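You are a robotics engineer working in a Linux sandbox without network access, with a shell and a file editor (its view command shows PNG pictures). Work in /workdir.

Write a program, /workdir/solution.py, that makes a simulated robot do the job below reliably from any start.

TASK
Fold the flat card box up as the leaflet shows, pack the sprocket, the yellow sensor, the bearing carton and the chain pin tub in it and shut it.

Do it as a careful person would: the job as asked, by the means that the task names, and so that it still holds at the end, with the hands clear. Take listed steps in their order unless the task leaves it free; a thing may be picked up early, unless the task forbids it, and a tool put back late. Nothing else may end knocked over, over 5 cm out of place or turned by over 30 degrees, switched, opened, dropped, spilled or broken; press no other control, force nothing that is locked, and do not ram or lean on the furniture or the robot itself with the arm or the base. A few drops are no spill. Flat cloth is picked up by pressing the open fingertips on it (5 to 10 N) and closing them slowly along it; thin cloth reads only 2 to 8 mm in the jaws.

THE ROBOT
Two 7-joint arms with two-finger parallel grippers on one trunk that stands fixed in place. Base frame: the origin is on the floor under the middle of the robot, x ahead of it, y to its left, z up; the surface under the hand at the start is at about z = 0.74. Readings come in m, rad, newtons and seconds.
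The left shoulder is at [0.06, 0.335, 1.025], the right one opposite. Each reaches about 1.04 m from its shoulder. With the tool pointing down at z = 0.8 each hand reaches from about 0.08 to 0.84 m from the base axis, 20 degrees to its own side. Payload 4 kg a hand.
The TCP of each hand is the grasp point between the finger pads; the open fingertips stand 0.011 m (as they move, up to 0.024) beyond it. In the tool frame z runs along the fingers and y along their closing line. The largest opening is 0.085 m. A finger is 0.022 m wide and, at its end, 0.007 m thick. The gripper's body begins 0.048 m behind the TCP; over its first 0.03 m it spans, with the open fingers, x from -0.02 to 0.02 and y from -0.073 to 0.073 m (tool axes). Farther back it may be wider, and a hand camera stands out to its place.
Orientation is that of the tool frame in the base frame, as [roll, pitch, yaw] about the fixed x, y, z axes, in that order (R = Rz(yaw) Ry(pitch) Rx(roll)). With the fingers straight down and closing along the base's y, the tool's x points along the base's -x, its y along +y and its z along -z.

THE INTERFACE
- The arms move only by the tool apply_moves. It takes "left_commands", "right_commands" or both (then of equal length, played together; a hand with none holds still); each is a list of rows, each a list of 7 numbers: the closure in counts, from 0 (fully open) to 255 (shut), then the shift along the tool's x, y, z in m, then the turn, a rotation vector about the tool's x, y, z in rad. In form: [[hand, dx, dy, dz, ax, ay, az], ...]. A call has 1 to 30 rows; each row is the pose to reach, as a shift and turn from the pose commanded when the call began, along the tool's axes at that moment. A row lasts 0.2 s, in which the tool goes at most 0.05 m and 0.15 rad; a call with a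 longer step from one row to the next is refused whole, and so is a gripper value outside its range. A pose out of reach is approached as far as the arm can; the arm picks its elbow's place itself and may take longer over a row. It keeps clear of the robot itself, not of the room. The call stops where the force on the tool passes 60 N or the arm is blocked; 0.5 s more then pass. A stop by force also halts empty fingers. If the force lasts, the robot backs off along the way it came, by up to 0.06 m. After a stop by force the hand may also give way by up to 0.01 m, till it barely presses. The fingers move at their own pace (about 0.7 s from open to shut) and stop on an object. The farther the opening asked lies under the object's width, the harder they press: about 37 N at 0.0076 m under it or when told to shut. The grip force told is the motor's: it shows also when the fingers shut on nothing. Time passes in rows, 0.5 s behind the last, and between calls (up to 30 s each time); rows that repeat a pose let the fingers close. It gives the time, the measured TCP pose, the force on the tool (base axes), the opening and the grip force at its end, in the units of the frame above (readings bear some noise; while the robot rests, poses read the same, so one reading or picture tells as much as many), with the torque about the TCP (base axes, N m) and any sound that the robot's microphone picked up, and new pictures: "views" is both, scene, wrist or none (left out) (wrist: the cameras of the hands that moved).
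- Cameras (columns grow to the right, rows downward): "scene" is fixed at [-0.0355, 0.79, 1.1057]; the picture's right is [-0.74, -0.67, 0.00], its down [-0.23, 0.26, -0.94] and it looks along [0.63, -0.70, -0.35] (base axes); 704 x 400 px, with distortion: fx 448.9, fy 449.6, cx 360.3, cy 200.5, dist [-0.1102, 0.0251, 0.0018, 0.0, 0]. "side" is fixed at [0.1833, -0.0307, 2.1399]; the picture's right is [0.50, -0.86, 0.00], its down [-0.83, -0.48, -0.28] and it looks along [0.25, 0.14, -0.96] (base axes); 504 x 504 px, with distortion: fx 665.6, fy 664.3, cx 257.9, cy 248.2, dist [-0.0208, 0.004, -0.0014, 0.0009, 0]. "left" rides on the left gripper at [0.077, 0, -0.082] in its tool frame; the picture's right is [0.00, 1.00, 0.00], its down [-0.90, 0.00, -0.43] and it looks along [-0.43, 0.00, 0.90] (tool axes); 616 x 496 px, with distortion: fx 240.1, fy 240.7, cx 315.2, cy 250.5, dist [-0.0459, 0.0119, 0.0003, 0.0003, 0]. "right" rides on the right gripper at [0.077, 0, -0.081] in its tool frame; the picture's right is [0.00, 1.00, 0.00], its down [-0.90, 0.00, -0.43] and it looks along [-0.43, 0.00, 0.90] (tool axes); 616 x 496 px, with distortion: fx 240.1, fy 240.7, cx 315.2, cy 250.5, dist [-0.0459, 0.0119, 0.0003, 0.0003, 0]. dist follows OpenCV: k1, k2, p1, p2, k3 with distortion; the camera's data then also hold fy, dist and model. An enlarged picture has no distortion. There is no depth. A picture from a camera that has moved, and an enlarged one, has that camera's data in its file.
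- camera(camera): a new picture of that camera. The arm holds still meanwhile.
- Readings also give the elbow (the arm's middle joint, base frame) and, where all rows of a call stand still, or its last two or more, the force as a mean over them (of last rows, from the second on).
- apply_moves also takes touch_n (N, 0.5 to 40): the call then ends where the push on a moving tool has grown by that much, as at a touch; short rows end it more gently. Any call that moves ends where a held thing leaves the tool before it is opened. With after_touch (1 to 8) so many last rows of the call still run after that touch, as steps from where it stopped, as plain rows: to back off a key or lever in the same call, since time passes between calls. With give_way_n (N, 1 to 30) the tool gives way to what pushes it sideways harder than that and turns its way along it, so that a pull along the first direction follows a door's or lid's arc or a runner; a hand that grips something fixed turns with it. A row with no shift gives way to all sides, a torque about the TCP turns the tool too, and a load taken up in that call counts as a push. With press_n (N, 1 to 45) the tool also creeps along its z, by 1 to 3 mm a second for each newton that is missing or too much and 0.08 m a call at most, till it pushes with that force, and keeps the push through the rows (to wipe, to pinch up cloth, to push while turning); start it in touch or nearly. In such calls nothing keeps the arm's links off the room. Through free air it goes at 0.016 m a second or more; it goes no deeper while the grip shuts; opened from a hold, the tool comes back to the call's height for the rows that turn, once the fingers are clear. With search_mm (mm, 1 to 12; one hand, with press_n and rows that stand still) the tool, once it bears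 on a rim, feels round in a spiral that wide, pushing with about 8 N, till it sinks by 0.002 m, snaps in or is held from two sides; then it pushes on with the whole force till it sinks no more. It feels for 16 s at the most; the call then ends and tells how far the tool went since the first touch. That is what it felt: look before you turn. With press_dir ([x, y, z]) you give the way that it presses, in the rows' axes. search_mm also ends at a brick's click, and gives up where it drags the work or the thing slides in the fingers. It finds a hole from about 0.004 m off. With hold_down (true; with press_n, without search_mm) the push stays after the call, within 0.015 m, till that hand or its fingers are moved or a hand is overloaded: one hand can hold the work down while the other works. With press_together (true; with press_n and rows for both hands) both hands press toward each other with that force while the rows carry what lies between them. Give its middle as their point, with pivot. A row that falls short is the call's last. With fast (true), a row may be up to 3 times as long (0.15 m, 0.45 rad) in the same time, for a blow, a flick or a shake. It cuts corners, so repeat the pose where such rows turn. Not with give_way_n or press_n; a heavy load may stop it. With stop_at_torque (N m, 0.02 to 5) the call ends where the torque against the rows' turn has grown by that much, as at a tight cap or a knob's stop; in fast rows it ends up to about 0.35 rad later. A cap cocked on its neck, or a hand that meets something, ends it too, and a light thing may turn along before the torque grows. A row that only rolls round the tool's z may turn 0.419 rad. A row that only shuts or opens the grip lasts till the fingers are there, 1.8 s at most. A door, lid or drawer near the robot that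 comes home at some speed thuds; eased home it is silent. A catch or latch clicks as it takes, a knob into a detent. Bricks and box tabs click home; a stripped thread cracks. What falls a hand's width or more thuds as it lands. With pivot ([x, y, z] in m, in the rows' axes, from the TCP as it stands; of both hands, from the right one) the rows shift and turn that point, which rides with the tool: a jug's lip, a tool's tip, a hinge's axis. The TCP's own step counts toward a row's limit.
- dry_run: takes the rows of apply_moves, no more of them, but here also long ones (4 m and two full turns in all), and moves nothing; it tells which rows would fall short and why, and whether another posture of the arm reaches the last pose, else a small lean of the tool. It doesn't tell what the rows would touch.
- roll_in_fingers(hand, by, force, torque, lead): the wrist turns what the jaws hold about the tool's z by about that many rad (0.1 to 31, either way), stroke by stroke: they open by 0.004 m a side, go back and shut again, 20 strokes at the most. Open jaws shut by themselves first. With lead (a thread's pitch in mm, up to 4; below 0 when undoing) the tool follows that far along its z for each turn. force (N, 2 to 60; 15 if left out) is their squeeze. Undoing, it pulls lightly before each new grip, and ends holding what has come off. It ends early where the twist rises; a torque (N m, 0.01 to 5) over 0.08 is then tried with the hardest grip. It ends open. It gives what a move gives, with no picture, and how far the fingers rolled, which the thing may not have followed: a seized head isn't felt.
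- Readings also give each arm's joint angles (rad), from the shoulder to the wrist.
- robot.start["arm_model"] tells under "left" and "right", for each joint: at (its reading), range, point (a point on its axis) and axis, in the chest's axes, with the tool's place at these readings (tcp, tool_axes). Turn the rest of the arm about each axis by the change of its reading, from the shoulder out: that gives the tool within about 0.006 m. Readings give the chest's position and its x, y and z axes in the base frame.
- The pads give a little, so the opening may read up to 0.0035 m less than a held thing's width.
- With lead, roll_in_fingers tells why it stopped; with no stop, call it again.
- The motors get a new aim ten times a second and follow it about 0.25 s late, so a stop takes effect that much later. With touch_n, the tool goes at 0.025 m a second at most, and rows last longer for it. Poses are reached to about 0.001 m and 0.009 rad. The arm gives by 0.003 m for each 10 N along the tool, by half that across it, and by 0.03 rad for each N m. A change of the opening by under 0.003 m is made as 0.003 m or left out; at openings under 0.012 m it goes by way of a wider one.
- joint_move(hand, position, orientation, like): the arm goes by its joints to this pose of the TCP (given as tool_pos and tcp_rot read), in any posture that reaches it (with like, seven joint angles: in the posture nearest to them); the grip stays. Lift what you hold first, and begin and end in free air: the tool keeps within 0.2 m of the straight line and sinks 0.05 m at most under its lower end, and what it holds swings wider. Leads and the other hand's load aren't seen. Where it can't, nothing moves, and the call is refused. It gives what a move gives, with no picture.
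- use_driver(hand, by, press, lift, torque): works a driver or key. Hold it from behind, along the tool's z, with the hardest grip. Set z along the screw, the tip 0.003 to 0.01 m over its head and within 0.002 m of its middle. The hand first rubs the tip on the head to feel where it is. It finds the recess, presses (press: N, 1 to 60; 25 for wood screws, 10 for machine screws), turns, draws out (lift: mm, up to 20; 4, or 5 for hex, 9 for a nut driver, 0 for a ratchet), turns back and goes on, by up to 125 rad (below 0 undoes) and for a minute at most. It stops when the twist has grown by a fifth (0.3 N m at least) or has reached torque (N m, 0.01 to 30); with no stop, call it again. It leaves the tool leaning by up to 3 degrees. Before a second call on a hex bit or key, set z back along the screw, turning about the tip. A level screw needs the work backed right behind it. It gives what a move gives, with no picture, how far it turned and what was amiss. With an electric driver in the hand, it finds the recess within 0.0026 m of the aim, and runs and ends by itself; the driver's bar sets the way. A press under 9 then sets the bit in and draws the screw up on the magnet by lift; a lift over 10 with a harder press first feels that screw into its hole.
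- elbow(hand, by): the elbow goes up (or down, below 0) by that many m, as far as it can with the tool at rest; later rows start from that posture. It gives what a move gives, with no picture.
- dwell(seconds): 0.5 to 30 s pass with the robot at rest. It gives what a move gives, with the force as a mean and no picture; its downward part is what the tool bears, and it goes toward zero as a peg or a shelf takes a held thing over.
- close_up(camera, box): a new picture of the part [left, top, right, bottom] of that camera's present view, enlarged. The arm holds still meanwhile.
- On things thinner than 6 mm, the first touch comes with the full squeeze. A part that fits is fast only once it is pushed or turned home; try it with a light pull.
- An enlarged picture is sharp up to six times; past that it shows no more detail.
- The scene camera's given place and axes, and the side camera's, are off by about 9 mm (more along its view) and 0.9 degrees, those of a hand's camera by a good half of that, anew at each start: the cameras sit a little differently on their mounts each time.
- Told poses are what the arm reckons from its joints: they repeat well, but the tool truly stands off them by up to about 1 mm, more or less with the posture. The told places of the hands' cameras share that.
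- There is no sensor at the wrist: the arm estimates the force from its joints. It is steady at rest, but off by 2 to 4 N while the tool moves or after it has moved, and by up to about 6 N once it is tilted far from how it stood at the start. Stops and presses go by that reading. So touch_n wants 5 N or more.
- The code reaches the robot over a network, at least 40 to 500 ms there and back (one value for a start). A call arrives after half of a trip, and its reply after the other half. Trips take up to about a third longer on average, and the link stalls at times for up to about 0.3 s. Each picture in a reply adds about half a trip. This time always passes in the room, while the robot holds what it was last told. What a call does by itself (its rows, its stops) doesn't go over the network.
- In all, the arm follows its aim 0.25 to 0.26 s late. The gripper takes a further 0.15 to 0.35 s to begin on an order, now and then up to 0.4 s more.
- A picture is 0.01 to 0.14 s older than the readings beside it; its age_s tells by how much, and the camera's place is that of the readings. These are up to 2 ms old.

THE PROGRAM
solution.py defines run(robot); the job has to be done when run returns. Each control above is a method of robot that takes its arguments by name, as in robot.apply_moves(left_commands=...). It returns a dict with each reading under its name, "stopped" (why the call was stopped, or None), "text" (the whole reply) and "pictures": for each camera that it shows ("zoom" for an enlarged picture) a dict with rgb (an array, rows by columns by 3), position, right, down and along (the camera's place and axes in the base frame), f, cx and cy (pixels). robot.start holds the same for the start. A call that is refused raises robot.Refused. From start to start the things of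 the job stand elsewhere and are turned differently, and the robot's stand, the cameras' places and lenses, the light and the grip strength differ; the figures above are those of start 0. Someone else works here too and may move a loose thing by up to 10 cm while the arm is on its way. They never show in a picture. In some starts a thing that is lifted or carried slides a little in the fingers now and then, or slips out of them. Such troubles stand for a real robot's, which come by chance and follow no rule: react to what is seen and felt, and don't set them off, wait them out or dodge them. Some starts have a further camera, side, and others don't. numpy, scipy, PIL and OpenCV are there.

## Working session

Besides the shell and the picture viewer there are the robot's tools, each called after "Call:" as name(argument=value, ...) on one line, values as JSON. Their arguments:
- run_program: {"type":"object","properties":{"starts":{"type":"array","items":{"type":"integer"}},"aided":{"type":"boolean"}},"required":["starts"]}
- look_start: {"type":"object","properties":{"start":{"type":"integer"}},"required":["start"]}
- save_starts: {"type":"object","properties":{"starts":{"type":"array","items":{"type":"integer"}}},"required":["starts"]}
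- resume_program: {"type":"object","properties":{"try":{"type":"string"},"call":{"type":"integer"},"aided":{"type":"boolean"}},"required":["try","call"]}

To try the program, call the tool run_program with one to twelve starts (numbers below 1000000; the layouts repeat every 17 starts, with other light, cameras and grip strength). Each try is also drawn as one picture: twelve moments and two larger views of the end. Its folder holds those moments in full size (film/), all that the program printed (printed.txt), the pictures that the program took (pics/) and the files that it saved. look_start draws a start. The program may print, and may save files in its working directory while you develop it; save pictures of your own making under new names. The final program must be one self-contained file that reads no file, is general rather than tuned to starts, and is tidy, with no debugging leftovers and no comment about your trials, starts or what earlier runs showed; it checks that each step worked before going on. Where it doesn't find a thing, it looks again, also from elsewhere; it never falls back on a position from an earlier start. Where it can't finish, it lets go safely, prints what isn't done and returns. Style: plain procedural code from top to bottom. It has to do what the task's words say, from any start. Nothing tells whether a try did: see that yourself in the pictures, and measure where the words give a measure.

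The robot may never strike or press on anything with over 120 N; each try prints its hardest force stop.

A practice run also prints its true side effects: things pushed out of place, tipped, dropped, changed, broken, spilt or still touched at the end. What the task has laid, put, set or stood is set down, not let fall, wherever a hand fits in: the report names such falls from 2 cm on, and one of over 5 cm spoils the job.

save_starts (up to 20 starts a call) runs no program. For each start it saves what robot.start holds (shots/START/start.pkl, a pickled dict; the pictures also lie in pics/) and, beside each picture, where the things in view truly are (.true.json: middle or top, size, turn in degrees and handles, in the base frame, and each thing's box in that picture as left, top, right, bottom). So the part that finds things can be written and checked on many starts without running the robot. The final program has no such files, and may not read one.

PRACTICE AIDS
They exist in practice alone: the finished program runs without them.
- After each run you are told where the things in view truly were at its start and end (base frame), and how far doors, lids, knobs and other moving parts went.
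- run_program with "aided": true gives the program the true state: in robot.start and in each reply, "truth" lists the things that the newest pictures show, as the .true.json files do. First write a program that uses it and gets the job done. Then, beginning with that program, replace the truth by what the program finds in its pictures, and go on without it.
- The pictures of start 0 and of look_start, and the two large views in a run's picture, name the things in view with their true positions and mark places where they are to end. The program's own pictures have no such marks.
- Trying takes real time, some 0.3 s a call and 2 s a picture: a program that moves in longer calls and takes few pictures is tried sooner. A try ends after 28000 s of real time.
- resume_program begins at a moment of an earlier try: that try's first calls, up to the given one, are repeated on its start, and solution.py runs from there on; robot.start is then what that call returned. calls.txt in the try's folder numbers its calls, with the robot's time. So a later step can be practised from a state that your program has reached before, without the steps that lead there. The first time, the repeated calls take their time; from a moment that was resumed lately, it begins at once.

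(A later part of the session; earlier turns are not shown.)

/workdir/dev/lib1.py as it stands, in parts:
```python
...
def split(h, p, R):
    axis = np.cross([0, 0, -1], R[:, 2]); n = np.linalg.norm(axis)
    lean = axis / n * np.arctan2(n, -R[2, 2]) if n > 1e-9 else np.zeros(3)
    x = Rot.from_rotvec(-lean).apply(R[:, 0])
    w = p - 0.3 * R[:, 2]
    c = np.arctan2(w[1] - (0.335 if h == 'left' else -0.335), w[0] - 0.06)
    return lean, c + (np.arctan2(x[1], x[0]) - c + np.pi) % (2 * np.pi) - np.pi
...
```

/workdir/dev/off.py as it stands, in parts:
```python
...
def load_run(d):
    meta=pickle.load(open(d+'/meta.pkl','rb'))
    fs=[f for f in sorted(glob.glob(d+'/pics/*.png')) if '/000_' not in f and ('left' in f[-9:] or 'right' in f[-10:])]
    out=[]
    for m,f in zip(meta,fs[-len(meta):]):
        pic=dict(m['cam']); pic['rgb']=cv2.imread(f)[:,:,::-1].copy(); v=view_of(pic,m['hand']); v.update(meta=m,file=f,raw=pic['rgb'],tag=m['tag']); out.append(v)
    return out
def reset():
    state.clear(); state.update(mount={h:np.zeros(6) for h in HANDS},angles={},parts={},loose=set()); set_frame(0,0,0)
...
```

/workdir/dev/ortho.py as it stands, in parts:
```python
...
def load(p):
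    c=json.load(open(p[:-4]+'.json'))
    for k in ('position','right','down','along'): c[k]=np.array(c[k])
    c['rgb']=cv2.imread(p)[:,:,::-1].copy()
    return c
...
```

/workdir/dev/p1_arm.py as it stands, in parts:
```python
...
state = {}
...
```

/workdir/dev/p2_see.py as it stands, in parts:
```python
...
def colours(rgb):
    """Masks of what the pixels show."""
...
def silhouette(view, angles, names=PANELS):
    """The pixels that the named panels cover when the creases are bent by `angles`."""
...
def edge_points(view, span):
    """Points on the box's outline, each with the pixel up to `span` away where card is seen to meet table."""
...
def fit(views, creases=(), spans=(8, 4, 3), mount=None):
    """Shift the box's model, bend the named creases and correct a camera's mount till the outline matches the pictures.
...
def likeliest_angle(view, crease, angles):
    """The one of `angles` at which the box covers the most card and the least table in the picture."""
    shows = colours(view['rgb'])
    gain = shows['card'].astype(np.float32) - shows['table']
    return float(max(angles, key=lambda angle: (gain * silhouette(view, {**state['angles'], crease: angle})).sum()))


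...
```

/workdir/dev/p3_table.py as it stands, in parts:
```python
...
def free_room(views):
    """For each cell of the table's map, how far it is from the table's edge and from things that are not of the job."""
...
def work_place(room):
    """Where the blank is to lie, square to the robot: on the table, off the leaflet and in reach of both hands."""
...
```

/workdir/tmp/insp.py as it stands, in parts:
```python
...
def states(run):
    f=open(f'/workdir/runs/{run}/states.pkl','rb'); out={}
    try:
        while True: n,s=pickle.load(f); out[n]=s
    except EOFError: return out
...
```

Call:
run_program(starts=[0,1,2,3,4,6], aided=true)

```text
start 0: the program ran to its end; ended at 1018 s after 404 calls; force stops 0; side effects: none; picture: runs/062_start0/film.png
truly, at the start (base frame, m): flat card box middle [0.524, 0.112, 0.741], turned 34.0 degrees; sprocket middle [0.779, -0.047, 0.752], turned 47.0 degrees; flat card box inside top [0.523, 0.113, 0.743], turned 34.0 degrees; yellow sensor middle [0.587, -0.145, 0.75], turned -126.0 degrees; bearing carton middle [0.432, -0.214, 0.75], turned -14.0 degrees; chain pin tub middle [0.563, -0.245, 0.753], turned -176.0 degrees; flat card box left front ear middle [0.492, -0.05, 0.741], turned to -0.0 degrees (shut 90.0, open 0.0); flat card box back wall middle [0.46, 0.208, 0.741], turned to -0.0 degrees (shut 90.0, open 0.0); flat card box left back ear middle [0.364, 0.144, 0.741], turned to 0.0 degrees (shut 90.0, open 0.0); flat card box left side middle [0.427, 0.048, 0.741], turned to 0.0 degrees (shut 90.0, open 0.0); flat card box inner wall middle [0.618, -0.03, 0.741], turned to 0.0 degrees (shut 90.0, open 0.0); flat card box lid middle [0.398, 0.3, 0.741], turned to -0.0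 degrees (shut 90.0, open 0.0); flat card box wall top middle [0.603, -0.007, 0.741], turned to -0.0 degrees (shut 90.0, open 0.0); flat card box left lid wing middle [0.309, 0.244, 0.741], turned to 0.0 degrees (shut 90.0, open 0.0); flat card box right back ear middle [0.556, 0.272, 0.741], turned to 0.0 degrees (shut 90.0, open 0.0); flat card box front wall middle [0.588, 0.015, 0.741], turned to -0.0 degrees (shut 90.0, open 0.0)
truly, at the end (base frame, m): flat card box middle [0.534, 0.085, 0.741], turned 0.0 degrees; sprocket middle [0.494, 0.055, 0.755], turned -1.0 degrees; flat card box inside top [0.534, 0.087, 0.743], turned 0.0 degrees; yellow sensor middle [0.577, 0.047, 0.753], turned -90.0 degrees; bearing carton middle [0.501, 0.125, 0.753], turned 89.0 degrees; chain pin tub middle [0.575, 0.121, 0.756], turned 139.0 degrees; flat card box lid middle [0.534, 0.092, 0.789], turned to 92.8 degrees (shut 90.0, open 0.0); flat card box wall top middle [0.534, -0.004, 0.79], turned to 90.2 degrees (shut 90.0, open 0.0); flat card box right lid wing middle [0.621, 0.089, 0.77], turned to 90.1 degrees (shut 90.0, open 0.0); flat card box lid flap middle [0.534, 0.005, 0.769], turned to 86.8 degrees (shut 90.0, open 0.0); flat card box right front ear middle [0.597, -0.004, 0.766], turned to 89.6 degrees (shut 90.0, open 0.0); flat card box right side middle [0.626, 0.085, 0.766], turned to 89.2 degrees (shut 90.0, open 0.0); flat card box inner wall middle [0.534, 0.0, 0.766], turned to 88.9 degrees (shut 90.0, open 0.0); flat card box front wall middle [0.534, -0.007, 0.766], turned to 89.4 degrees (shut 90.0, open 0.0); flat card box left front ear middle [0.472, -0.003, 0.766], turned to 89.6 degrees (shut 90.0, open 0.0); flat card box left lid wing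 middle [0.447, 0.089, 0.77], turned to 89.7 degrees (shut 90.0, open 0.0)
truly, parts that move: flat card box left front ear turns from 90 (shut) to 0 (open) degrees: -0 at the start, -23.3 to 158.2 on the way, 89.6 at the end; flat card box back wall turns from 90 (shut) to 0 (open) degrees: -0 at the start, -1.9 to 87.4 on the way, 87.4 at the end; flat card box left back ear turns from 90 (shut) to 0 (open) degrees: 0 at the start, -23.2 to 156.1 on the way, 89.4 at the end; flat card box left side turns from 90 (shut) to 0 (open) degrees: 0 at the start, 0 to 144.4 on the way, 89.2 at the end; flat card box inner wall turns from 90 (shut) to 0 (open) degrees: 0 at the start, -1.4 to 113 on the way, 88.9 at the end; flat card box lid turns from 90 (shut) to 0 (open) degrees: -0 at the start, -1.2 to 92.8 on the way, 92.8 at the end; flat card box wall top turns from 90 (shut) to 0 (open) degrees: -0 at the start, -0.2 to 94.8 on the way, 90.2 at the end; flat card box left lid wing turns from 90 (shut) to 0 (open) degrees: 0 at the start, 0 to 161.8 on the way, 89.7 at the end
Stopped, because the right hand could not finish a move (out of reach). Not done: shutting the box.

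start 1: the program ran to its end; ended at 262 s after 128 calls; force stops 1, the hardest at 60 N; side effects: spares box is still touched; picture: runs/062_start1/film.png
truly, at the start (base frame, m): flat card box middle [0.525, 0.14, 0.741], turned -27.0 degrees; sprocket middle [0.546, -0.14, 0.752], turned -57.0 degrees; flat card box inside top [0.526, 0.142, 0.743], turned -27.0 degrees; yellow sensor middle [0.441, -0.159, 0.75], turned -142.0 degrees; bearing carton middle [0.687, -0.186, 0.75], turned 45.0 degrees; chain pin tub middle [0.706, -0.275, 0.753], turned -173.0 degrees; flat card box left side middle [0.423, 0.194, 0.741], turned to 0.0 degrees (shut 90.0, open 0.0); flat card box back wall middle [0.579, 0.243, 0.741], turned to -0.0 degrees (shut 90.0, open 0.0); flat card box right side middle [0.628, 0.087, 0.741], turned to 0.0 degrees (shut 90.0, open 0.0); flat card box front wall middle [0.472, 0.038, 0.741], turned to -0.0 degrees (shut 90.0, open 0.0); flat card box wall top middle [0.459, 0.013, 0.741], turned to -0.0 degrees (shut 90.0, open 0.0); flat card box left back ear middle [0.476, 0.296, 0.741], turned to 0.0 degrees (shut 90.0, open 0.0); flat card box right back ear middle [0.681, 0.189, 0.741], turned to 0.0 degrees (shut 90.0, open 0.0); flat card box left front ear middle [0.369, 0.089, 0.741], turned to -0.0 degrees (shut 90.0, open 0.0); flat card box right front ear middle [0.574, -0.017, 0.741], turned to -0.0 degrees (shut 90.0, open 0.0); flat card box inner wall middle [0.447, -0.011, 0.741], turned to 0.0 degrees (shut 90.0, open 0.0)
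truly, at the end (base frame, m): flat card box middle [0.559, 0.013, 0.741], turned -1.0 degrees; sprocket middle [0.526, -0.345, 0.752], turned -55.0 degrees; flat card box inside top [0.559, 0.015, 0.743], turned -1.0 degrees; yellow sensor middle [0.439, -0.292, 0.75], turned -118.0 degrees; bearing carton middle [0.607, -0.285, 0.75], turned 62.0 degrees; chain pin tub middle [0.706, -0.275, 0.753], turned -173.0 degrees; flat card box left side middle [0.465, 0.015, 0.766], turned to 85.7 degrees (shut 90.0, open 0.0); flat card box front wall middle [0.556, -0.102, 0.742], turned to 0.1 degrees (shut 90.0, open 0.0); flat card box left front ear middle [0.458, -0.101, 0.765], turned to -9.3 degrees (shut 90.0, open 0.0); flat card box right side middle [0.674, 0.011, 0.747], turned to 12.7 degrees (shut 90.0, open 0.0); flat card box wall top middle [0.556, -0.13, 0.742], turned to -0.1 degrees (shut 90.0, open 0.0); flat card box left back ear middle [0.463, 0.13, 0.765], turned to -9.3 degrees (shut 90.0, open 0.0); flat card box back wall middle [0.561, 0.129, 0.741], turned to 0.0 degrees (shut 90.0, open 0.0); flat card box right back ear middle [0.676, 0.126, 0.747], turned to 0.2 degrees (shut 90.0, open 0.0); flat card box inner wall middle [0.555, -0.157, 0.742], turned to 0.1 degrees (shut 90.0, open 0.0); flat card box right front ear middle [0.671, -0.106, 0.747], turned to 0.1 degrees (shut 90.0, open 0.0)
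truly, parts that move: flat card box left side turns from 90 (shut) to 0 (open) degrees: 0 at the start, 0 to 143.9 on the way, 85.7 at the end; flat card box back wall turns from 90 (shut) to 0 (open) degrees: -0 at the start, -0.1 to 0.1 on the way, 0 at the end; flat card box right side turns from 90 (shut) to 0 (open) degrees: 0 at the start, 0 to 12.7 on the way, 12.7 at the end; flat card box front wall turns from 90 (shut) to 0 (open) degrees: -0 at the start, -0 to 0.1 on the way, 0.1 at the end; flat card box wall top turns from 90 (shut) to 0 (open) degrees: -0 at the start, -0.1 to -0 on the way, -0.1 at the end; flat card box left back ear turns from 90 (shut) to 0 (open) degrees: 0 at the start, -21.8 to 0.2 on the way, -9.3 at the end; flat card box right back ear turns from 90 (shut) to 0 (open) degrees: 0 at the start, 0 to 0.2 on the way, 0.2 at the end; flat card box left front ear turns from 90 (shut) to 0 (open) degrees: -0 at the start, -21.8 to -0 on the way, -9.3 at the end
Stopped, because the left hand could not finish a move (out of reach). Not done: folding the box, packing the parts, shutting the box.
The left hand is not clear, because the left hand could not finish a move (out of reach).
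The right hand is not clear, because the right hand could not finish a move (stopped in row 1 (right hand): the force on the tool passed its limit at 60 N (the readings are from after the stop); the commanded pose is now the measured one).

start 2: the program ran to its end; ended at 948 s after 431 calls; force stops 0; side effects: none; picture: runs/062_start2/film.png
truly, at the start (base frame, m): flat card box middle [0.527, 0.2, 0.741], turned 4.0 degrees; sprocket middle [0.433, -0.311, 0.752], turned -90.0 degrees; flat card box inside top [0.527, 0.202, 0.743], turned 4.0 degrees; yellow sensor middle [0.431, -0.173, 0.75], turned 37.0 degrees; bearing carton middle [0.556, -0.098, 0.75], turned -93.0 degrees; chain pin tub middle [0.528, -0.235, 0.753], turned -155.0 degrees; flat card box left side middle [0.411, 0.191, 0.741], turned to 0.0 degrees (shut 90.0, open 0.0); flat card box left front ear middle [0.42, 0.074, 0.741], turned to -0.0 degrees (shut 90.0, open 0.0); flat card box front wall middle [0.535, 0.084, 0.741], turned to -0.0 degrees (shut 90.0, open 0.0); flat card box wall top middle [0.537, 0.057, 0.741], turned to -0.0 degrees (shut 90.0, open 0.0); flat card box inner wall middle [0.539, 0.03, 0.741], turned to 0.0 degrees (shut 90.0, open 0.0); flat card box left back ear middle [0.403, 0.306, 0.741], turned to 0.0 degrees (shut 90.0, open 0.0); flat card box back wall middle [0.518, 0.315, 0.741], turned to -0.0 degrees (shut 90.0, open 0.0); flat card box right side middle [0.642, 0.208, 0.741], turned to 0.0 degrees (shut 90.0, open 0.0); flat card box right front ear middle [0.65, 0.091, 0.741], turned to -0.0 degrees (shut 90.0, open 0.0); flat card box right back ear middle [0.633, 0.323, 0.741], turned to 0.0 degrees (shut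 90.0, open 0.0)
truly, at the end (base frame, m): flat card box middle [0.5, 0.136, 0.741], turned -1.0 degrees; sprocket middle [0.458, 0.104, 0.755], turned -113.0 degrees; flat card box inside top [0.5, 0.138, 0.743], turned -1.0 degrees; yellow sensor middle [0.536, 0.097, 0.753], turned 89.0 degrees; bearing carton middle [0.464, 0.177, 0.753], turned 1.0 degrees; chain pin tub middle [0.54, 0.17, 0.756], turned 160.0 degrees; flat card box lid middle [0.5, 0.144, 0.79], turned to 92.3 degrees (shut 90.0, open 0.0); flat card box wall top middle [0.499, 0.048, 0.79], turned to 89.1 degrees (shut 90.0, open 0.0); flat card box right lid wing middle [0.586, 0.139, 0.771], turned to 91.5 degrees (shut 90.0, open 0.0); flat card box lid flap middle [0.499, 0.056, 0.771], turned to 87.2 degrees (shut 90.0, open 0.0); flat card box right front ear middle [0.562, 0.047, 0.766], turned to 89.6 degrees (shut 90.0, open 0.0); flat card box right side middle [0.592, 0.136, 0.766], turned to 89.2 degrees (shut 90.0, open 0.0); flat card box inner wall middle [0.499, 0.052, 0.766], turned to 90.1 degrees (shut 90.0, open 0.0); flat card box front wall middle [0.499, 0.045, 0.766], turned to 89.4 degrees (shut 90.0, open 0.0); flat card box left front ear middle [0.436, 0.049, 0.766], turned to 89.6 degrees (shut 90.0, open 0.0); flat card box right back ear middle [0.565, 0.224, 0.766], turned to 89.4 degrees (shut 90.0, open 0.0)
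truly, parts that move: flat card box left side turns from 90 (shut) to 0 (open) degrees: 0 at the start, 0 to 146.6 on the way, 89.2 at the end; flat card box left front ear turns from 90 (shut) to 0 (open) degrees: -0 at the start, -27.9 to 159.1 on the way, 89.6 at the end; flat card box front wall turns from 90 (shut) to 0 (open) degrees: -0 at the start, -0.1 to 90.7 on the way, 89.4 at the end; flat card box wall top turns from 90 (shut) to 0 (open) degrees: -0 at the start, -0.1 to 92 on the way, 89.1 at the end; flat card box inner wall turns from 90 (shut) to 0 (open) degrees: 0 at the start, 0 to 119.6 on the way, 90.1 at the end; flat card box left back ear turns from 90 (shut) to 0 (open) degrees: 0 at the start, -27.9 to 156.2 on the way, 89.4 at the end; flat card box back wall turns from 90 (shut) to 0 (open) degrees: -0 at the start, -1.3 to 87.3 on the way, 87.3 at the end; flat card box right side turns from 90 (shut) to 0 (open) degrees: 0 at the start, 0 to 142.5 on the way, 89.2 at the end
Stopped, because the right hand could not finish a move (out of reach). Not done: shutting the box.
The right hand is not clear, because the right hand could not finish a move (out of reach).

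start 3: the program ran to its end; ended at 966 s after 412 calls; force stops 0; side effects: none; picture: runs/062_start3/film.png
truly, at the start (base frame, m): flat card box middle [0.399, 0.15, 0.741], turned -23.0 degrees; sprocket middle [0.647, -0.079, 0.752], turned 9.0 degrees; flat card box inside top [0.399, 0.151, 0.743], turned -23.0 degrees; yellow sensor middle [0.311, -0.225, 0.75], turned 96.0 degrees; bearing carton middle [0.417, -0.088, 0.75], turned 38.0 degrees; chain pin tub middle [0.419, -0.177, 0.753], turned 0.0 degrees; flat card box right back ear middle [0.55, 0.211, 0.741], turned to 0.0 degrees (shut 90.0, open 0.0); flat card box back wall middle [0.444, 0.256, 0.741], turned to -0.0 degrees (shut 90.0, open 0.0); flat card box right side middle [0.505, 0.105, 0.741], turned to 0.0 degrees (shut 90.0, open 0.0); flat card box right lid wing middle [0.586, 0.32, 0.741], turned to 0.0 degrees (shut 90.0, open 0.0); flat card box lid middle [0.487, 0.358, 0.741], turned to 0.0 degrees (shut 90.0, open 0.0); leaflet middle [0.768, 0.195, 0.873], turned -97.0 degrees; flat card box left back ear middle [0.337, 0.301, 0.741], turned to 0.0 degrees (shut 90.0, open 0.0); flat card box right front ear middle [0.459, -0.003, 0.741], turned to -0.0 degrees (shut 90.0, open 0.0); flat card box left side middle [0.292, 0.195, 0.741], turned to 0.0 degrees (shut 90.0, open 0.0); flat card box front wall middle [0.353, 0.043, 0.741], turned to -0.0 degrees (shut 90.0, open 0.0)
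truly, at the end (base frame, m): flat card box middle [0.496, 0.138, 0.741], turned -1.0 degrees; sprocket middle [0.452, 0.106, 0.755], turned -30.0 degrees; flat card box inside top [0.496, 0.14, 0.743], turned -1.0 degrees; yellow sensor middle [0.532, 0.098, 0.753], turned 88.0 degrees; bearing carton middle [0.461, 0.179, 0.753], turned 179.0 degrees; chain pin tub middle [0.538, 0.168, 0.756], turned -47.0 degrees; flat card box left back ear middle [0.433, 0.228, 0.766], turned to 89.5 degrees (shut 90.0, open 0.0); flat card box back wall middle [0.498, 0.231, 0.766], turned to 87.4 degrees (shut 90.0, open 0.0); flat card box wall top middle [0.494, 0.049, 0.79], turned to 85.1 degrees (shut 90.0, open 0.0); flat card box right back ear middle [0.563, 0.225, 0.766], turned to 89.5 degrees (shut 90.0, open 0.0); flat card box left front ear middle [0.431, 0.051, 0.766], turned to 89.6 degrees (shut 90.0, open 0.0); flat card box front wall middle [0.494, 0.046, 0.766], turned to 89.4 degrees (shut 90.0, open 0.0); flat card box inner wall middle [0.494, 0.053, 0.766], turned to 94.0 degrees (shut 90.0, open 0.0); flat card box lid flap middle [0.494, 0.058, 0.77], turned to 87.0 degrees (shut 90.0, open 0.0); flat card box left lid wing middle [0.409, 0.144, 0.771], turned to 90.3 degrees (shut 90.0, open 0.0); flat card box lid middle [0.496, 0.145, 0.79], turned to 92.6 degrees (shut 90.0, open 0.0)
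truly, parts that move: flat card box right back ear turns from 90 (shut) to 0 (open) degrees: 0 at the start, -21.3 to 157.4 on the way, 89.5 at the end; flat card box back wall turns from 90 (shut) to 0 (open) degrees: -0 at the start, -1.1 to 87.4 on the way, 87.4 at the end; flat card box right side turns from 90 (shut) to 0 (open) degrees: 0 at the start, 0 to 143.7 on the way, 89.2 at the end; flat card box right lid wing turns from 90 (shut) to 0 (open) degrees: 0 at the start, 0 to 158.3 on the way, 93.9 at the end; flat card box lid turns from 90 (shut) to 0 (open) degrees: 0 at the start, -2.2 to 92.6 on the way, 92.6 at the end; flat card box left back ear turns from 90 (shut) to 0 (open) degrees: 0 at the start, -27.9 to 156.6 on the way, 89.5 at the end; flat card box right front ear turns from 90 (shut) to 0 (open) degrees: -0 at the start, -21.3 to 158.6 on the way, 89.6 at the end; flat card box left side turns from 90 (shut) to 0 (open) degrees: 0 at the start, -0.1 to 146.7 on the way, 89.2 at the end
The box is folded, packed and shut.

start 4: the program ran to its end; ended at 825 s after 388 calls; force stops 0; side effects: none; picture: runs/062_start4/film.png
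truly, at the start (base frame, m): flat card box middle [0.468, 0.154, 0.741], turned -9.0 degrees; sprocket middle [0.304, -0.171, 0.752], turned 46.0 degrees; flat card box inside top [0.468, 0.156, 0.743], turned -9.0 degrees; yellow sensor middle [0.442, -0.372, 0.75], turned -66.0 degrees; bearing carton middle [0.439, -0.1, 0.75], turned -109.0 degrees; chain pin tub middle [0.403, -0.204, 0.753], turned 39.0 degrees; flat card box right side middle [0.583, 0.137, 0.741], turned to 0.0 degrees (shut 90.0, open 0.0); flat card box right front ear middle [0.565, 0.021, 0.741], turned to -0.0 degrees (shut 90.0, open 0.0); flat card box front wall middle [0.451, 0.04, 0.741], turned to -0.0 degrees (shut 90.0, open 0.0); leaflet middle [0.767, 0.11, 0.873], turned -92.0 degrees; flat card box wall top middle [0.447, 0.013, 0.741], turned to -0.0 degrees (shut 90.0, open 0.0); flat card box right back ear middle [0.599, 0.251, 0.741], turned to 0.0 degrees (shut 90.0, open 0.0); flat card box back wall middle [0.485, 0.269, 0.741], turned to -0.0 degrees (shut 90.0, open 0.0); flat card box inner wall middle [0.443, -0.014, 0.741], turned to 0.0 degrees (shut 90.0, open 0.0); flat card box left side middle [0.354, 0.172, 0.741], turned to 0.0 degrees (shut 90.0, open 0.0); flat card box left front ear middle [0.336, 0.055, 0.741], turned to -0.0 degrees (shut 90.0, open 0.0)
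truly, at the end (base frame, m): flat card box middle [0.503, 0.141, 0.741], turned -2.0 degrees; sprocket middle [0.46, 0.109, 0.755], turned -23.0 degrees; flat card box inside top [0.503, 0.142, 0.743], turned -2.0 degrees; yellow sensor middle [0.545, 0.101, 0.753], turned -92.0 degrees; bearing carton middle [0.469, 0.183, 0.753], turned -2.0 degrees; chain pin tub middle [0.544, 0.175, 0.756], turned -9.0 degrees; flat card box lid middle [0.503, 0.148, 0.79], turned to 92.4 degrees (shut 90.0, open 0.0); flat card box wall top middle [0.5, 0.052, 0.79], turned to 90.5 degrees (shut 90.0, open 0.0); flat card box right lid wing middle [0.59, 0.142, 0.771], turned to 91.7 degrees (shut 90.0, open 0.0); flat card box lid flap middle [0.5, 0.061, 0.771], turned to 87.1 degrees (shut 90.0, open 0.0); flat card box right front ear middle [0.563, 0.05, 0.766], turned to 89.6 degrees (shut 90.0, open 0.0); flat card box right side middle [0.595, 0.138, 0.766], turned to 89.2 degrees (shut 90.0, open 0.0); flat card box inner wall middle [0.5, 0.056, 0.766], turned to 88.7 degrees (shut 90.0, open 0.0); flat card box front wall middle [0.5, 0.049, 0.766], turned to 89.4 degrees (shut 90.0, open 0.0); flat card box left front ear middle [0.437, 0.055, 0.766], turned to 89.6 degrees (shut 90.0, open 0.0); flat card box right back ear middle [0.571, 0.227, 0.766], turned to 89.4 degrees (shut 90.0, open 0.0)
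truly, parts that move: flat card box right side turns from 90 (shut) to 0 (open) degrees: 0 at the start, 0 to 143.2 on the way, 89.2 at the end; flat card box right front ear turns from 90 (shut) to 0 (open) degrees: -0 at the start, -20 to 159.1 on the way, 89.6 at the end; flat card box front wall turns from 90 (shut) to 0 (open) degrees: -0 at the start, -0.1 to 90.5 on the way, 89.4 at the end; flat card box wall top turns from 90 (shut) to 0 (open) degrees: -0 at the start, -0.2 to 96.6 on the way, 90.5 at the end; flat card box right back ear turns from 90 (shut) to 0 (open) degrees: 0 at the start, -20 to 156.8 on the way, 89.4 at the end; flat card box back wall turns from 90 (shut) to 0 (open) degrees: -0 at the start, -1.4 to 87.3 on the way, 87.3 at the end; flat card box inner wall turns from 90 (shut) to 0 (open) degrees: 0 at the start, 0 to 110.1 on the way, 88.7 at the end; flat card box left side turns from 90 (shut) to 0 (open) degrees: 0 at the start, 0 to 144.5 on the way, 89.2 at the end
Stopped, because the right hand could not finish a move (out of reach). Not done: shutting the box.
The right hand is not clear, because the right hand could not finish a move (out of reach).

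start 6: the program ran to its end; ended at 914 s after 424 calls; force stops 0; side effects: none; picture: runs/062_start6/film.png
truly, at the start (base frame, m): flat card box middle [0.491, 0.168, 0.741], turned 41.0 degrees; sprocket middle [0.438, -0.298, 0.752], turned -139.0 degrees; flat card box inside top [0.49, 0.169, 0.743], turned 41.0 degrees; yellow sensor middle [0.608, -0.114, 0.75], turned -76.0 degrees; bearing carton middle [0.492, -0.114, 0.75], turned -27.0 degrees; chain pin tub middle [0.35, -0.246, 0.753], turned -160.0 degrees; flat card box front wall middle [0.567, 0.08, 0.741], turned to -0.0 degrees (shut 90.0, open 0.0); flat card box right side middle [0.579, 0.243, 0.741], turned to 0.0 degrees (shut 90.0, open 0.0); flat card box wall top middle [0.585, 0.059, 0.741], turned to -0.0 degrees (shut 90.0, open 0.0); flat card box left side middle [0.404, 0.092, 0.741], turned to 0.0 degrees (shut 90.0, open 0.0); flat card box right front ear middle [0.656, 0.154, 0.741], turned to -0.0 degrees (shut 90.0, open 0.0); flat card box inner wall middle [0.602, 0.039, 0.741], turned to 0.0 degrees (shut 90.0, open 0.0); flat card box back wall middle [0.416, 0.256, 0.741], turned to -0.0 degrees (shut 90.0, open 0.0); flat card box left front ear middle [0.48, 0.003, 0.741], turned to -0.0 degrees (shut 90.0, open 0.0); flat card box right back ear middle [0.504, 0.33, 0.741], turned to 0.0 degrees (shut 90.0, open 0.0); flat card box left back ear middle [0.329, 0.18, 0.741], turned to 0.0 degrees (shut 90.0, open 0.0)
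truly, at the end (base frame, m): flat card box middle [0.484, 0.057, 0.741], turned 0.0 degrees; sprocket middle [0.441, 0.023, 0.755], turned 176.0 degrees; flat card box inside top [0.484, 0.058, 0.743], turned 0.0 degrees; yellow sensor middle [0.526, 0.017, 0.753], turned -90.0 degrees; bearing carton middle [0.448, 0.094, 0.753], turned -1.0 degrees; chain pin tub middle [0.525, 0.091, 0.756], turned 155.0 degrees; flat card box lid middle [0.484, 0.064, 0.791], turned to 91.8 degrees (shut 90.0, open 0.0); flat card box right lid wing middle [0.571, 0.06, 0.772], turned to 90.8 degrees (shut 90.0, open 0.0); flat card box wall top middle [0.484, -0.032, 0.789], turned to 91.0 degrees (shut 90.0, open 0.0); flat card box right side middle [0.576, 0.056, 0.766], turned to 89.3 degrees (shut 90.0, open 0.0); flat card box right front ear middle [0.546, -0.032, 0.766], turned to 89.6 degrees (shut 90.0, open 0.0); flat card box lid flap middle [0.484, -0.024, 0.773], turned to 87.6 degrees (shut 90.0, open 0.0); flat card box inner wall middle [0.484, -0.028, 0.766], turned to 88.1 degrees (shut 90.0, open 0.0); flat card box front wall middle [0.484, -0.035, 0.766], turned to 89.4 degrees (shut 90.0, open 0.0); flat card box right back ear middle [0.549, 0.145, 0.766], turned to 89.4 degrees (shut 90.0, open 0.0); flat card box back wall middle [0.485, 0.149, 0.766], turned to 87.3 degrees (shut 90.0, open 0.0)
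truly, parts that move: flat card box front wall turns from 90 (shut) to 0 (open) degrees: -0 at the start, -0.1 to 90.6 on the way, 89.4 at the end; flat card box right side turns from 90 (shut) to 0 (open) degrees: 0 at the start, 0 to 144.1 on the way, 89.3 at the end; flat card box wall top turns from 90 (shut) to 0 (open) degrees: -0 at the start, -0.2 to 97.3 on the way, 91 at the end; flat card box left side turns from 90 (shut) to 0 (open) degrees: 0 at the start, 0 to 144 on the way, 89.3 at the end; flat card box right front ear turns from 90 (shut) to 0 (open) degrees: -0 at the start, -22.4 to 159.7 on the way, 89.6 at the end; flat card box inner wall turns from 90 (shut) to 0 (open) degrees: 0 at the start, -0.6 to 110.8 on the way, 88.1 at the end; flat card box back wall turns from 90 (shut) to 0 (open) degrees: -0 at the start, -1.9 to 87.3 on the way, 87.3 at the end; flat card box left front ear turns from 90 (shut) to 0 (open) degrees: -0 at the start, -22 to 159 on the way, 89.6 at the end
Stopped, because the right hand could not finish a move (out of reach). Not done: shutting the box.
The right hand is not clear, because the right hand could not finish a move (out of reach).
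```

```bash
cd /workdir && for s in 0 2 4 6; do tail -7 runs/062_start$s/log.txt | sed 's/\[ */[/g; s/  */ /g' | cut -c1-230; echo; done; tail -9 runs/062_start1/log.txt | sed 's/\[ */[/g; s/  */ /g' | cut -c1-230;  tail -12 runs/062_start3/log.txt | sed 's/\[ */[/g; s/  */ /g' | cut -c1-230
```

```text
#374 954s in r tip [0. -77. 63.] F [1. -3. -2.] w0.0 g20 err[-2. 1.] y0.1 true: lid=81.4 tuck=100.7 FW=90.2
#377 960s down l tip [1. -16. 50.] F [1. 3. 2.] w0.0 g27 err[-2. 1.] y0.1 true: lid=92.8 tuck=86.8
#396 1002s survey [537. 85.6 90.3] {'yel': [572.0, 48.0], 'spr': [492.0, 56.0], 'bea': [499.0, 127.0], 'cha': [576.0, 124.0]}
#396 1002s inspect l LOST [537. 85.6 90.3] lid~30.7 err[-1. 3.] y-90.3 true: BW=87.4 FBE=89.4
#399 1010s inspect r ok [537.2 84.3 90.1] err[1. 3.] y-90.1 true:
#400 1012s says: right hand out of reach, approached as far as the arm can: row 2 (row 2: the arm is stretched; short by 0.023 m and 0.122 rad)
#403 1016s says: right hand out of reach, approached as far as the arm can: row 1 (row 1: joint 4, 6 at its end (1 is at the shoulder); short by 0.013 m and 0.0 rad)

#402 895s in r tip [0. -77. 63.] F [0. -3. -1.] w0.0 g36 err[-1. 0.] y-0.4 true: lid=80.3
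#405 900s down l tip [0. -19. 51.] F [0. 1. 2.] w0.0 g35 err[-1. 0.] y-0.4 true: lid=92.3 tuck=87.3
#424 936s survey [499.8 135.7 89.3] {'yel': [542.0, 97.0], 'bea': [463.0, 178.0], 'spr': [456.0, 104.0], 'cha': [541.0, 173.0]}
#424 936s inspect l LOST [499.8 135.7 89.3] lid~26.8 err[0. 0.] y-90.3 true: BW=87.3 FBE=89.4
#427 942s inspect r ok [501.6 134.2 89.3] err[2. 2.] y-90.3 true:
#428 945s says: right hand out of reach, approached as far as the arm can: row 2 (row 2: joint 4, 6 at its end (1 is at the shoulder); short by 0.021 m and 0.105 rad)
#431 948s says: right hand out of reach, approached as far as the arm can: row 1 (row 1: joint 4, 6 at its end (1 is at the shoulder); short by 0.025 m and 0.0 rad)

#359 771s in r tip [1. -77. 63.] F [0. -3. 0.] w0.0 g18 err[-1. 1.] y0.3 true: lid=81.5 tuck=100.8 FW=91.8
#362 775s down l tip [0. -18. 51.] F [2. 0. 3.] w0.0 g18 err[-1. 1.] y0.3 true: lid=92.4 tuck=87.1
#381 813s survey [503.7 140.8 87.9] {'bea': [467.0, 184.0], 'cha': [544.0, 177.0], 'yel': [540.0, 101.0], 'spr': [458.0, 109.0]}
#381 813s inspect l LOST [503.7 140.8 87.9] lid~28.4 err[0. 1.] y-89.9 true: BW=87.3 NBE=89.4
#384 820s inspect r ok [505. 144.4 88.3] err[-3. 2.] y-90.3 true:
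#385 822s says: right hand out of reach, approached as far as the arm can: row 2 (row 2: the arm is stretched; short by 0.025 m and 0.122 rad)
#388 825s says: right hand out of reach, approached as far as the arm can: row 1 (row 1: joint 4, 6 at its end (1 is at the shoulder); short by 0.021 m and 0.0 rad)

#395 855s in r tip [0. -77. 63.] F [0. -4. -3.] w0.0 g24 err[-1. 1.] y0.4 true: lid=81.0 tuck=101.1
#398 860s down l tip [-2. -19. 53.] F [-1. -1. 1.] w0.0 g21 err[-1. 1.] y0.4 true: lid=91.8 tuck=87.6
#417 900s survey [484.3 56.6 89.7] {'bea': [446.0, 96.0], 'yel': [521.0, 18.0], 'cha': [525.0, 94.0], 'spr': [439.0, 25.0]}
#417 900s inspect l LOST [484.3 56.6 89.7] lid~25.5 err[0. 0.] y-89.7 true: BW=87.3 NBE=89.4
#420 907s inspect r ok [486.3 55.1 89.5] err[2. 2.] y-89.5 true:
#421 910s says: right hand out of reach, approached as far as the arm can: row 3 (row 3: joint 6 at its end (1 is at the shoulder); short by 0.009 m and 0.052 rad)
#424 914s says: right hand out of reach, approached as far as the arm can: row 1 (row 1: joint 6 at its end (1 is at the shoulder); short by 0.019 m and 0.0 rad)

#93 168s inspect l ok [555.5 12.8 -0.7] NS~-0.5 err[1. -1.] y-0.3 true:
#101 187s inspect l ok [564.7 14.4 -0.7] NS~16.9 err[-1. 0.] y-0.3 true: NS=17.4
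#105 211s held l tip [-31. 10. 27.] F [-3. 3. 8.] w58.0 g4 err[-1. 0.] y-0.3 true: NS=143.9 NFE=-21.8 NBE=-21.8
#108 217s inspect l ok [564.5 14.7 -0.8] NS~84.2 err[0. -1.] y-0.2 true: NS=85.8 NFE=-9.3 NBE=-9.3
#116 233s inspect l ok [558.2 13.6 -1.4] FS~-0.1 err[0. -1.] y0.4 true:
#124 254s inspect l ok [558.7 14.9 -1.4] FS~10.5 err[0. -1.] y0.4 true: FS=12.7
#125 258s says: left hand out of reach, approached as far as the arm can: row 12 (row 12: joint 4 at its end (1 is at the shoulder); short by 0.006 m and 0.035 rad)
#127 261s says: left hand out of reach, approached as far as the arm can: row 1 (row 1: joint 4 at its end (1 is at the shoulder); short by 0.024 m and 0.0 rad)
#128 262s says: stops so far: 1, the hardest at 60 N stopped in row 1 (right hand): the force on the tool passed its limit at 60 N (the readings are from after the st
#363 866s pick bearing carton True w52.0 g42 vis err [-1. 0.] tilt 0
#370 879s carry bearing carton True to [461. 178.] off [-1. 1.] vis err [-1. 0.] tilt 0
#372 881s inspect r ok [493.4 136.5 -1.7] err[3. 2.] y-0.3 true:
#378 891s pick chain pin tub True w47.5 g43 vis err [-4. 0.] tilt 0
#385 903s carry chain pin tub True to [535. 173.] off [2. -5.] vis err [-1. 0.] tilt 0
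#387 905s inspect r ok [493.6 136.9 -1.7] err[2. 1.] y-0.3 true:
#389 907s inspect r ok [493.4 136.8 -2. ] err[3. 1.] y-0.0 true:
#394 924s shut 68 l tip [0. -8. 95.] F [-1. 1. 0.] w0.0 g33 err[3. 1.] y1.0 true: lid=67.8
#397 928s tuck r tip [0. -73. 85.] F [-2. -2. -3.] w0.0 g34 err[3. 1.] y1.0 true: lid=73.0 tuck=98.1
#399 931s in r tip [0. -77. 62.] F [-2. -3. -2.] w0.0 g35 err[3. 1.] y1.0 true: lid=81.7 tuck=99.9 FW=94.1
#402 936s down l tip [0. -17. 51.] F [-1. 0. 0.] w0.0 g33 err[3. 1.] y1.0 true: lid=92.5 tuck=87.1
#410 961s inspect l ok [498.2 136.9 -1.7] lid~89.8 err[-2. 1.] y0.7 true: BW=87.4 FBE=89.5
```

```bash
cd /workdir && cat tmp/insp.py dev/off.py; python3 - <<'E'
import pickle
for s in (0,2,3,4,6):
    m=pickle.load(open(f'runs/062_start{s}/meta.pkl','rb'))
    print(s,[(p['n'],p['hand'][0]) for p in m[-8:]])
E
```

```text
# insp.py run call [creases...] : redo an inspect offline
exec(open('/workdir/dev/off.py').read())
def states(run):
    f=open(f'/workdir/runs/{run}/states.pkl','rb'); out={}
    try:
        while True: n,s=pickle.load(f); out[n]=s
    except EOFError: return out
if __name__=='__main__':
    run=sys.argv[1]; V=load_run('/workdir/runs/'+run); ST=states(run); ims=[]
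    for n in sys.argv[2].split(','):
        v=[v for v in V if v['meta']['n']==int(n)][0]; reset(); state.update(ST[int(n)-1]); creases=sys.argv[3:]
        state['loose']|=set(creases); print({k:round(a) for k,a in state['angles'].items()})
        for spans in ((8,4),(4,3)):
            for c in creases: state['angles'][c]=likeliest_angle(v,c,range(0,112,4))
            k=fit([v],sorted(state['loose']),spans)
        print(k,misplaced(v),state['frame'],{k:round(a) for k,a in state['angles'].items()})
        ims.append(cv2.resize(overlay(v)[:760],None,fx=0.65,fy=0.65,interpolation=cv2.INTER_AREA))
    cv2.imwrite('/workdir/tmp/m.png',np.hstack(ims))
import sys,glob,json,pickle,time
exec(open('/workdir/dev/p1_arm.py').read()); exec(open('/workdir/dev/p2_see.py').read())
np.set_printoptions(precision=1,suppress=True,linewidth=200)
def view_of(pic,hand):
    global call
    call=lambda *a,**k:{'pictures':{hand:pic}}
    return look(hand)
def load_run(d):
    meta=pickle.load(open(d+'/meta.pkl','rb'))
    fs=[f for f in sorted(glob.glob(d+'/pics/*.png')) if '/000_' not in f and ('left' in f[-9:] or 'right' in f[-10:])]
    out=[]
    for m,f in zip(meta,fs[-len(meta):]):
        pic=dict(m['cam']); pic['rgb']=cv2.imread(f)[:,:,::-1].copy(); v=view_of(pic,m['hand']); v.update(meta=m,file=f,raw=pic['rgb'],tag=m['tag']); out.append(v)
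    return out
def reset():
    state.clear(); state.update(mount={h:np.zeros(6) for h in HANDS},angles={},parts={},loose=set()); set_frame(0,0,0)
def overlay(v,span=3):
    im=np.clip(v['rgb']*[90,105,125],0,255).astype(np.uint8)[:,:,::-1].copy()
    im=cv2.resize(im,None,fx=2,fy=2)
    for n,(R,t) in folded(state['angles']).items():
        cv2.polylines(im,[np.round((project(v,PANELS[n][3]@R.T+t)*2+0.5)*16).astype(np.int32)],True,(255,255,0),1,cv2.LINE_AA,4)
    for n,p,a,px in edge_points(v,span):
        for q in px: cv2.circle(im,tuple(np.round(q*2+0.5).astype(int)),2,(0,0,255),-1)
    return im
def true_frame(T):
    a,b=[],[]
    for n,(par,cr,out,ol) in PANELS.items():
        tn={'tuck':'lid flap','floor':'flat card box'}.get(n,n.replace('near','left').replace('far','right').replace(' wing',' lid wing'))
        t=T.get(tn)
        if not t or abs(t.get('now',0))>0.5: continue
        if n in ('front wall','back wall','near side','far side','lid','tuck','wall top','inner wall'): a.append(cr[:2]); b.append(t['pivot'][:2])
        if n=='floor': a.append([0,0]); b.append(t['centre'][:2])
    a=np.array(a); b=1000*np.array(b); ca,cb=a-a.mean(0),b-b.mean(0)
    yaw=np.degrees(np.arctan2((ca[:,0]*cb[:,1]-ca[:,1]*cb[:,0]).sum(),(ca*cb).sum()))
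    return np.r_[b.mean(0)-turn(UP,yaw)[:2,:2]@a.mean(0),yaw]
0 [(362, 'r'), (364, 'r'), (385, 'l'), (390, 'l'), (392, 'r'), (394, 'l'), (396, 'r'), (399, 'r')]
2 [(390, 'r'), (392, 'r'), (413, 'l'), (418, 'l'), (420, 'r'), (422, 'l'), (424, 'r'), (427, 'r')]
3 [(359, 'r'), (370, 'r'), (372, 'r'), (374, 'r'), (385, 'r'), (387, 'r'), (389, 'r'), (410, 'l')]
4 [(347, 'r'), (349, 'r'), (370, 'l'), (375, 'l'), (377, 'r'), (379, 'l'), (381, 'r'), (384, 'r')]
6 [(383, 'r'), (385, 'r'), (406, 'l'), (411, 'l'), (413, 'r'), (415, 'l'), (417, 'r'), (420, 'r')]
```

```bash
cd /workdir && python3 tmp/insp.py 062_start0 385 lid && cp tmp/m.png tmp/m1.png && python3 tmp/insp.py 062_start6 406 lid && python3 -c "
import cv2,numpy as np
cv2.imwrite('tmp/m.png',np.hstack([cv2.imread('tmp/m1.png'),cv2.imread('tmp/m.png')]))"
```

```text
{'near side': 90, 'near back ear': 90, 'near front ear': 90, 'far side': 90, 'far back ear': 90, 'far front ear': 90, 'front wall': 90, 'inner wall': 90, 'wall top': 90, 'near wing': 88, 'far wing': 94, 'tuck': 87, 'back wall': 88, 'lid': 1}
125 True [536.6  84.5  -0.4] {'near side': 90, 'near back ear': 90, 'near front ear': 90, 'far side': 90, 'far back ear': 90, 'far front ear': 90, 'front wall': 90, 'inner wall': 90, 'wall top': 90, 'near wing': 88, 'far wing': 94, 'tuck': 87, 'back wall': 88, 'lid': 31}
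{'near side': 90, 'near back ear': 90, 'near front ear': 90, 'far side': 90, 'far back ear': 90, 'far front ear': 90, 'front wall': 90, 'inner wall': 90, 'wall top': 90, 'near wing': 88, 'far wing': 93, 'tuck': 87, 'back wall': 88, 'lid': -2}
93 True [482.6  57.2   0.2] {'near side': 90, 'near back ear': 90, 'near front ear': 90, 'far side': 90, 'far back ear': 90, 'far front ear': 90, 'front wall': 90, 'inner wall': 90, 'wall top': 90, 'near wing': 88, 'far wing': 93, 'tuck': 87, 'back wall': 88, 'lid': 25}
```

View /workdir/tmp/m.png

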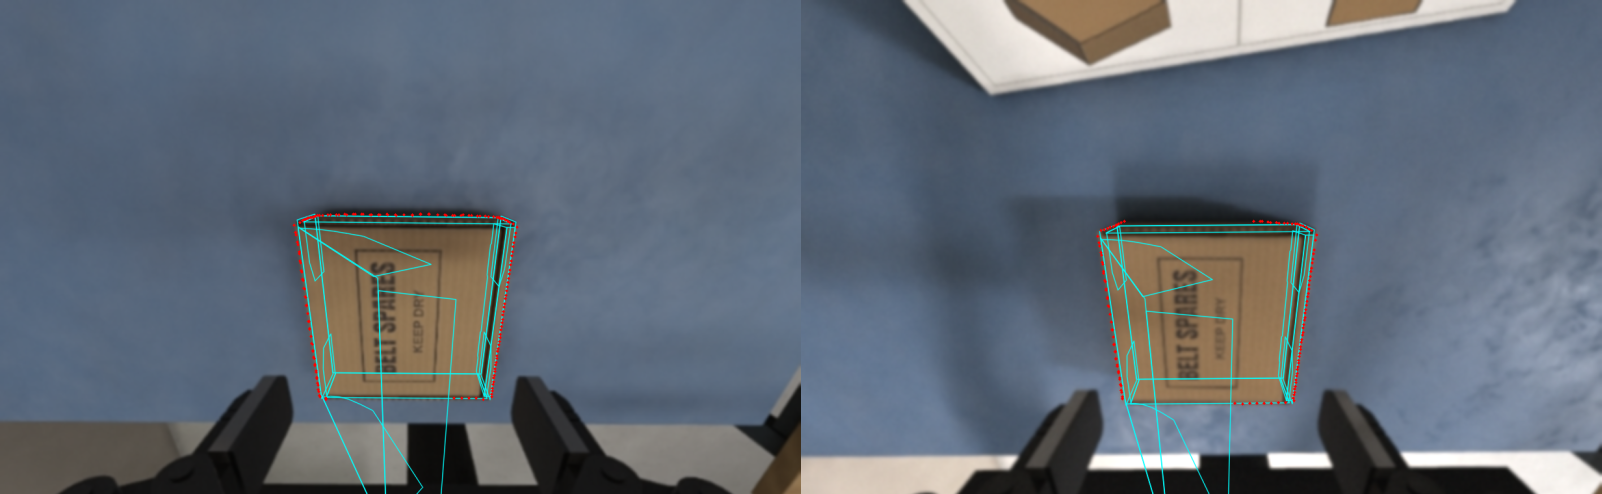

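```bash
cd /workdir && cat > tmp/c.py <<'E'
exec(open('/workdir/tmp/insp.py').read().split("if __name__")[0])
ims=[]
for run,n in (('062_start0',385),('062_start6',406),('062_start4',370)):
    V=load_run('/workdir/runs/'+run); v=[v for v in V if v['meta']['n']==n][0]
    sh=colours(v['rgb']); im=v['raw'][:,:,::-1].copy(); im[sh['card']]=(0,0,255); im[sh['table']]=(255,120,0); ims.append(im)
exec(open('/workdir/dev/p3_table.py').read())
run='062_start1'; V=load_run('/workdir/runs/'+run); ST=states(run)
n=V[9]['meta']['n']; reset(); state.update(ST[n]); room=free_room([v for v in V[:10] if v['hand']=='right' or 1][:4])
print(state['frame'], work_place(room))
m=cv2.applyColorMap(np.clip(room*4,0,255).astype(np.uint8),cv2.COLORMAP_VIRIDIS)[::-1,::-1]
m=cv2.resize(m,None,fx=3,fy=3,interpolation=cv2.INTER_NEAREST)
top=np.hstack(ims); top=cv2.resize(top,None,fx=.7,fy=.7)
out=np.zeros((top.shape[0]+m.shape[0],top.shape[1],3),np.uint8); out[:top.shape[0]]=top; out[top.shape[0]:,:m.shape[1]]=m
cv2.imwrite('/workdir/tmp/m.png',out)
E
python3 tmp/c.py; grep -h work_place runs/062*/log.txt
```

```text
[524.4 139.  -27.5] [550.   5.   0.]
#26 65s work_place [515.  75.   0.]
#26 59s work_place [550.   5.   0.]
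#26 59s work_place [480. 125.   0.]
#26 62s work_place [480. 125.   0.]
#26 55s work_place [480. 125.   0.]
#26 57s work_place [465.  45.   0.]
```

View /workdir/tmp/m.png

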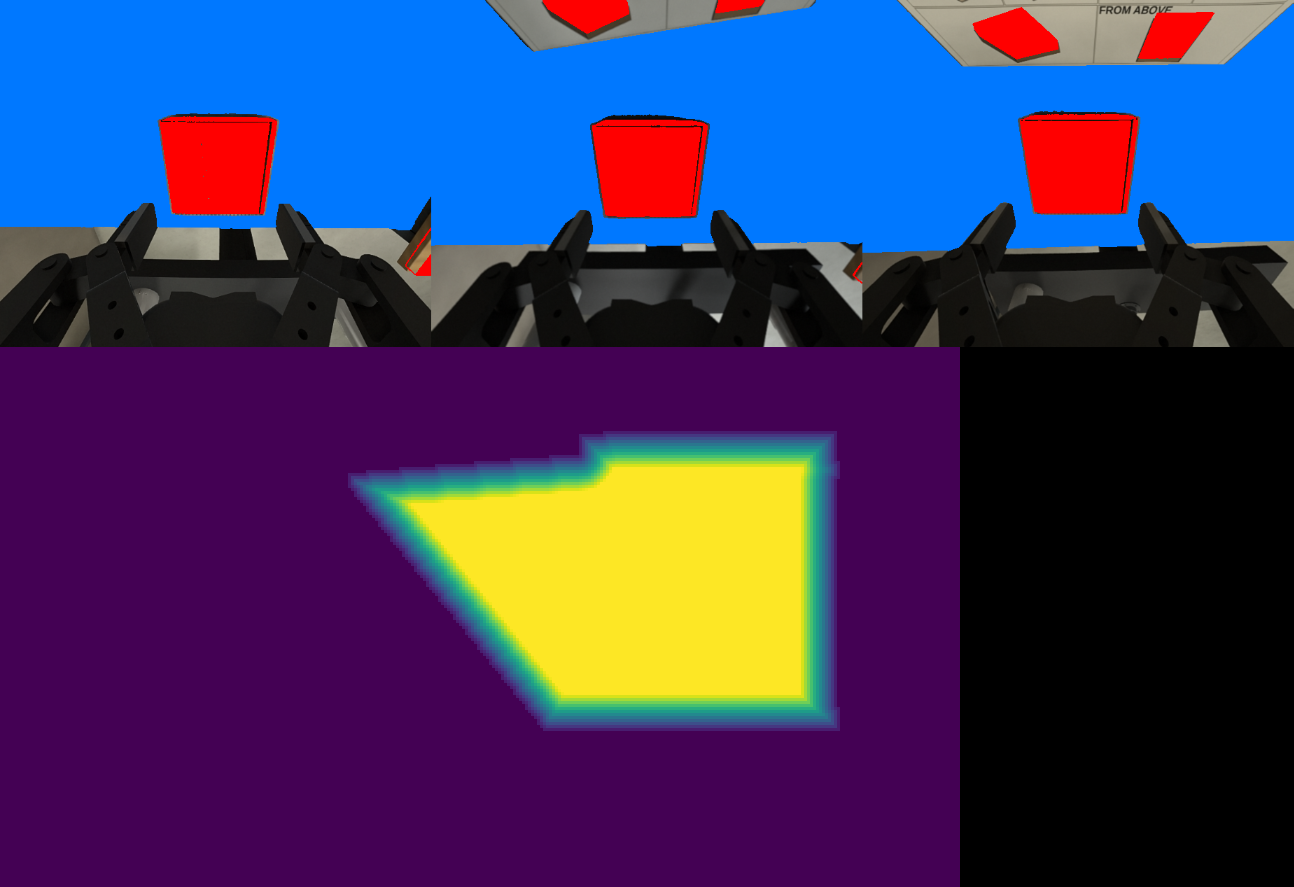

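```bash
cd /workdir && cat > tmp/c.py <<'E'
exec(open('/workdir/tmp/insp.py').read().split("if __name__")[0])
run,n='062_start0',385
V=load_run('/workdir/runs/'+run); v=[v for v in V if v['meta']['n']==n][0]; ST=states(run); reset(); state.update(ST[n-1])
sh=colours(v['rgb']); 
for a in (0,16,28,40,60,80,88,92,96,108):
    s=silhouette(v,{**state['angles'],'lid':a})>0
    print(a,(s&sh['card']).sum(),(s&sh['table']).sum(),s.sum())
print(sh['card'].sum())
E
python3 tmp/c.py
```

```text
0 20281 15051 49278
16 20281 4450 32936
28 20281 1576 28757
40 20281 1976 27988
60 20281 2105 25197
80 20280 835 22495
88 20280 119 21779
92 20280 32 21683
96 20280 32 21683
108 20280 32 21683
20850
```

```bash
cd /workdir && cat > tmp/c.py <<'E'
exec(open('/workdir/tmp/insp.py').read().split("if __name__")[0])
run,n='062_start0',385
V=load_run('/workdir/runs/'+run); v=[v for v in V if v['meta']['n']==n][0]; ST=states(run); reset(); state.update(ST[n-1])
print(state['loose'],state['frame'])
for spans in ((8,4),(4,3)):
    state['angles']['lid']=likeliest_angle(v,'lid',range(0,112,4)); print(state['angles']['lid'])
    for sp in spans:
        print([(e[0],len(e[1])) for e in edge_points(v,sp)])
        k=fit([v],sorted(state['loose']),(sp,)); print(sp,k,state['frame'],state['angles']['lid'])
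E
python3 tmp/c.py
```

```text
{'lid'} [536.1  84.2  -0.1]
92.0
[('floor', 21), ('front wall', 28), ('wall top', 22), ('back wall', 29), ('lid', 21), ('near side', 22), ('far side', 32), ('far front ear', 1)]
8 151 [536.5  84.9  -0.3] 52.7937477890168
[('floor', 22), ('front wall', 28), ('wall top', 22), ('back wall', 29), ('lid', 24), ('tuck', 13), ('near wing', 3), ('far side', 29), ('far front ear', 1)]
4 134 [536.8  84.6  -0.3] 52.07625507131071
92.0
[('floor', 21), ('front wall', 26), ('wall top', 22), ('back wall', 28), ('lid', 22), ('near side', 22), ('far side', 30)]
4 136 [536.6  84.6  -0.4] 27.317375883678736
[('floor', 22), ('front wall', 28), ('wall top', 22), ('back wall', 28), ('lid', 22), ('near side', 7), ('near wing', 1), ('far side', 32), ('far front ear', 1)]
3 124 [536.6  84.5  -0.4] 27.348904766066692
```

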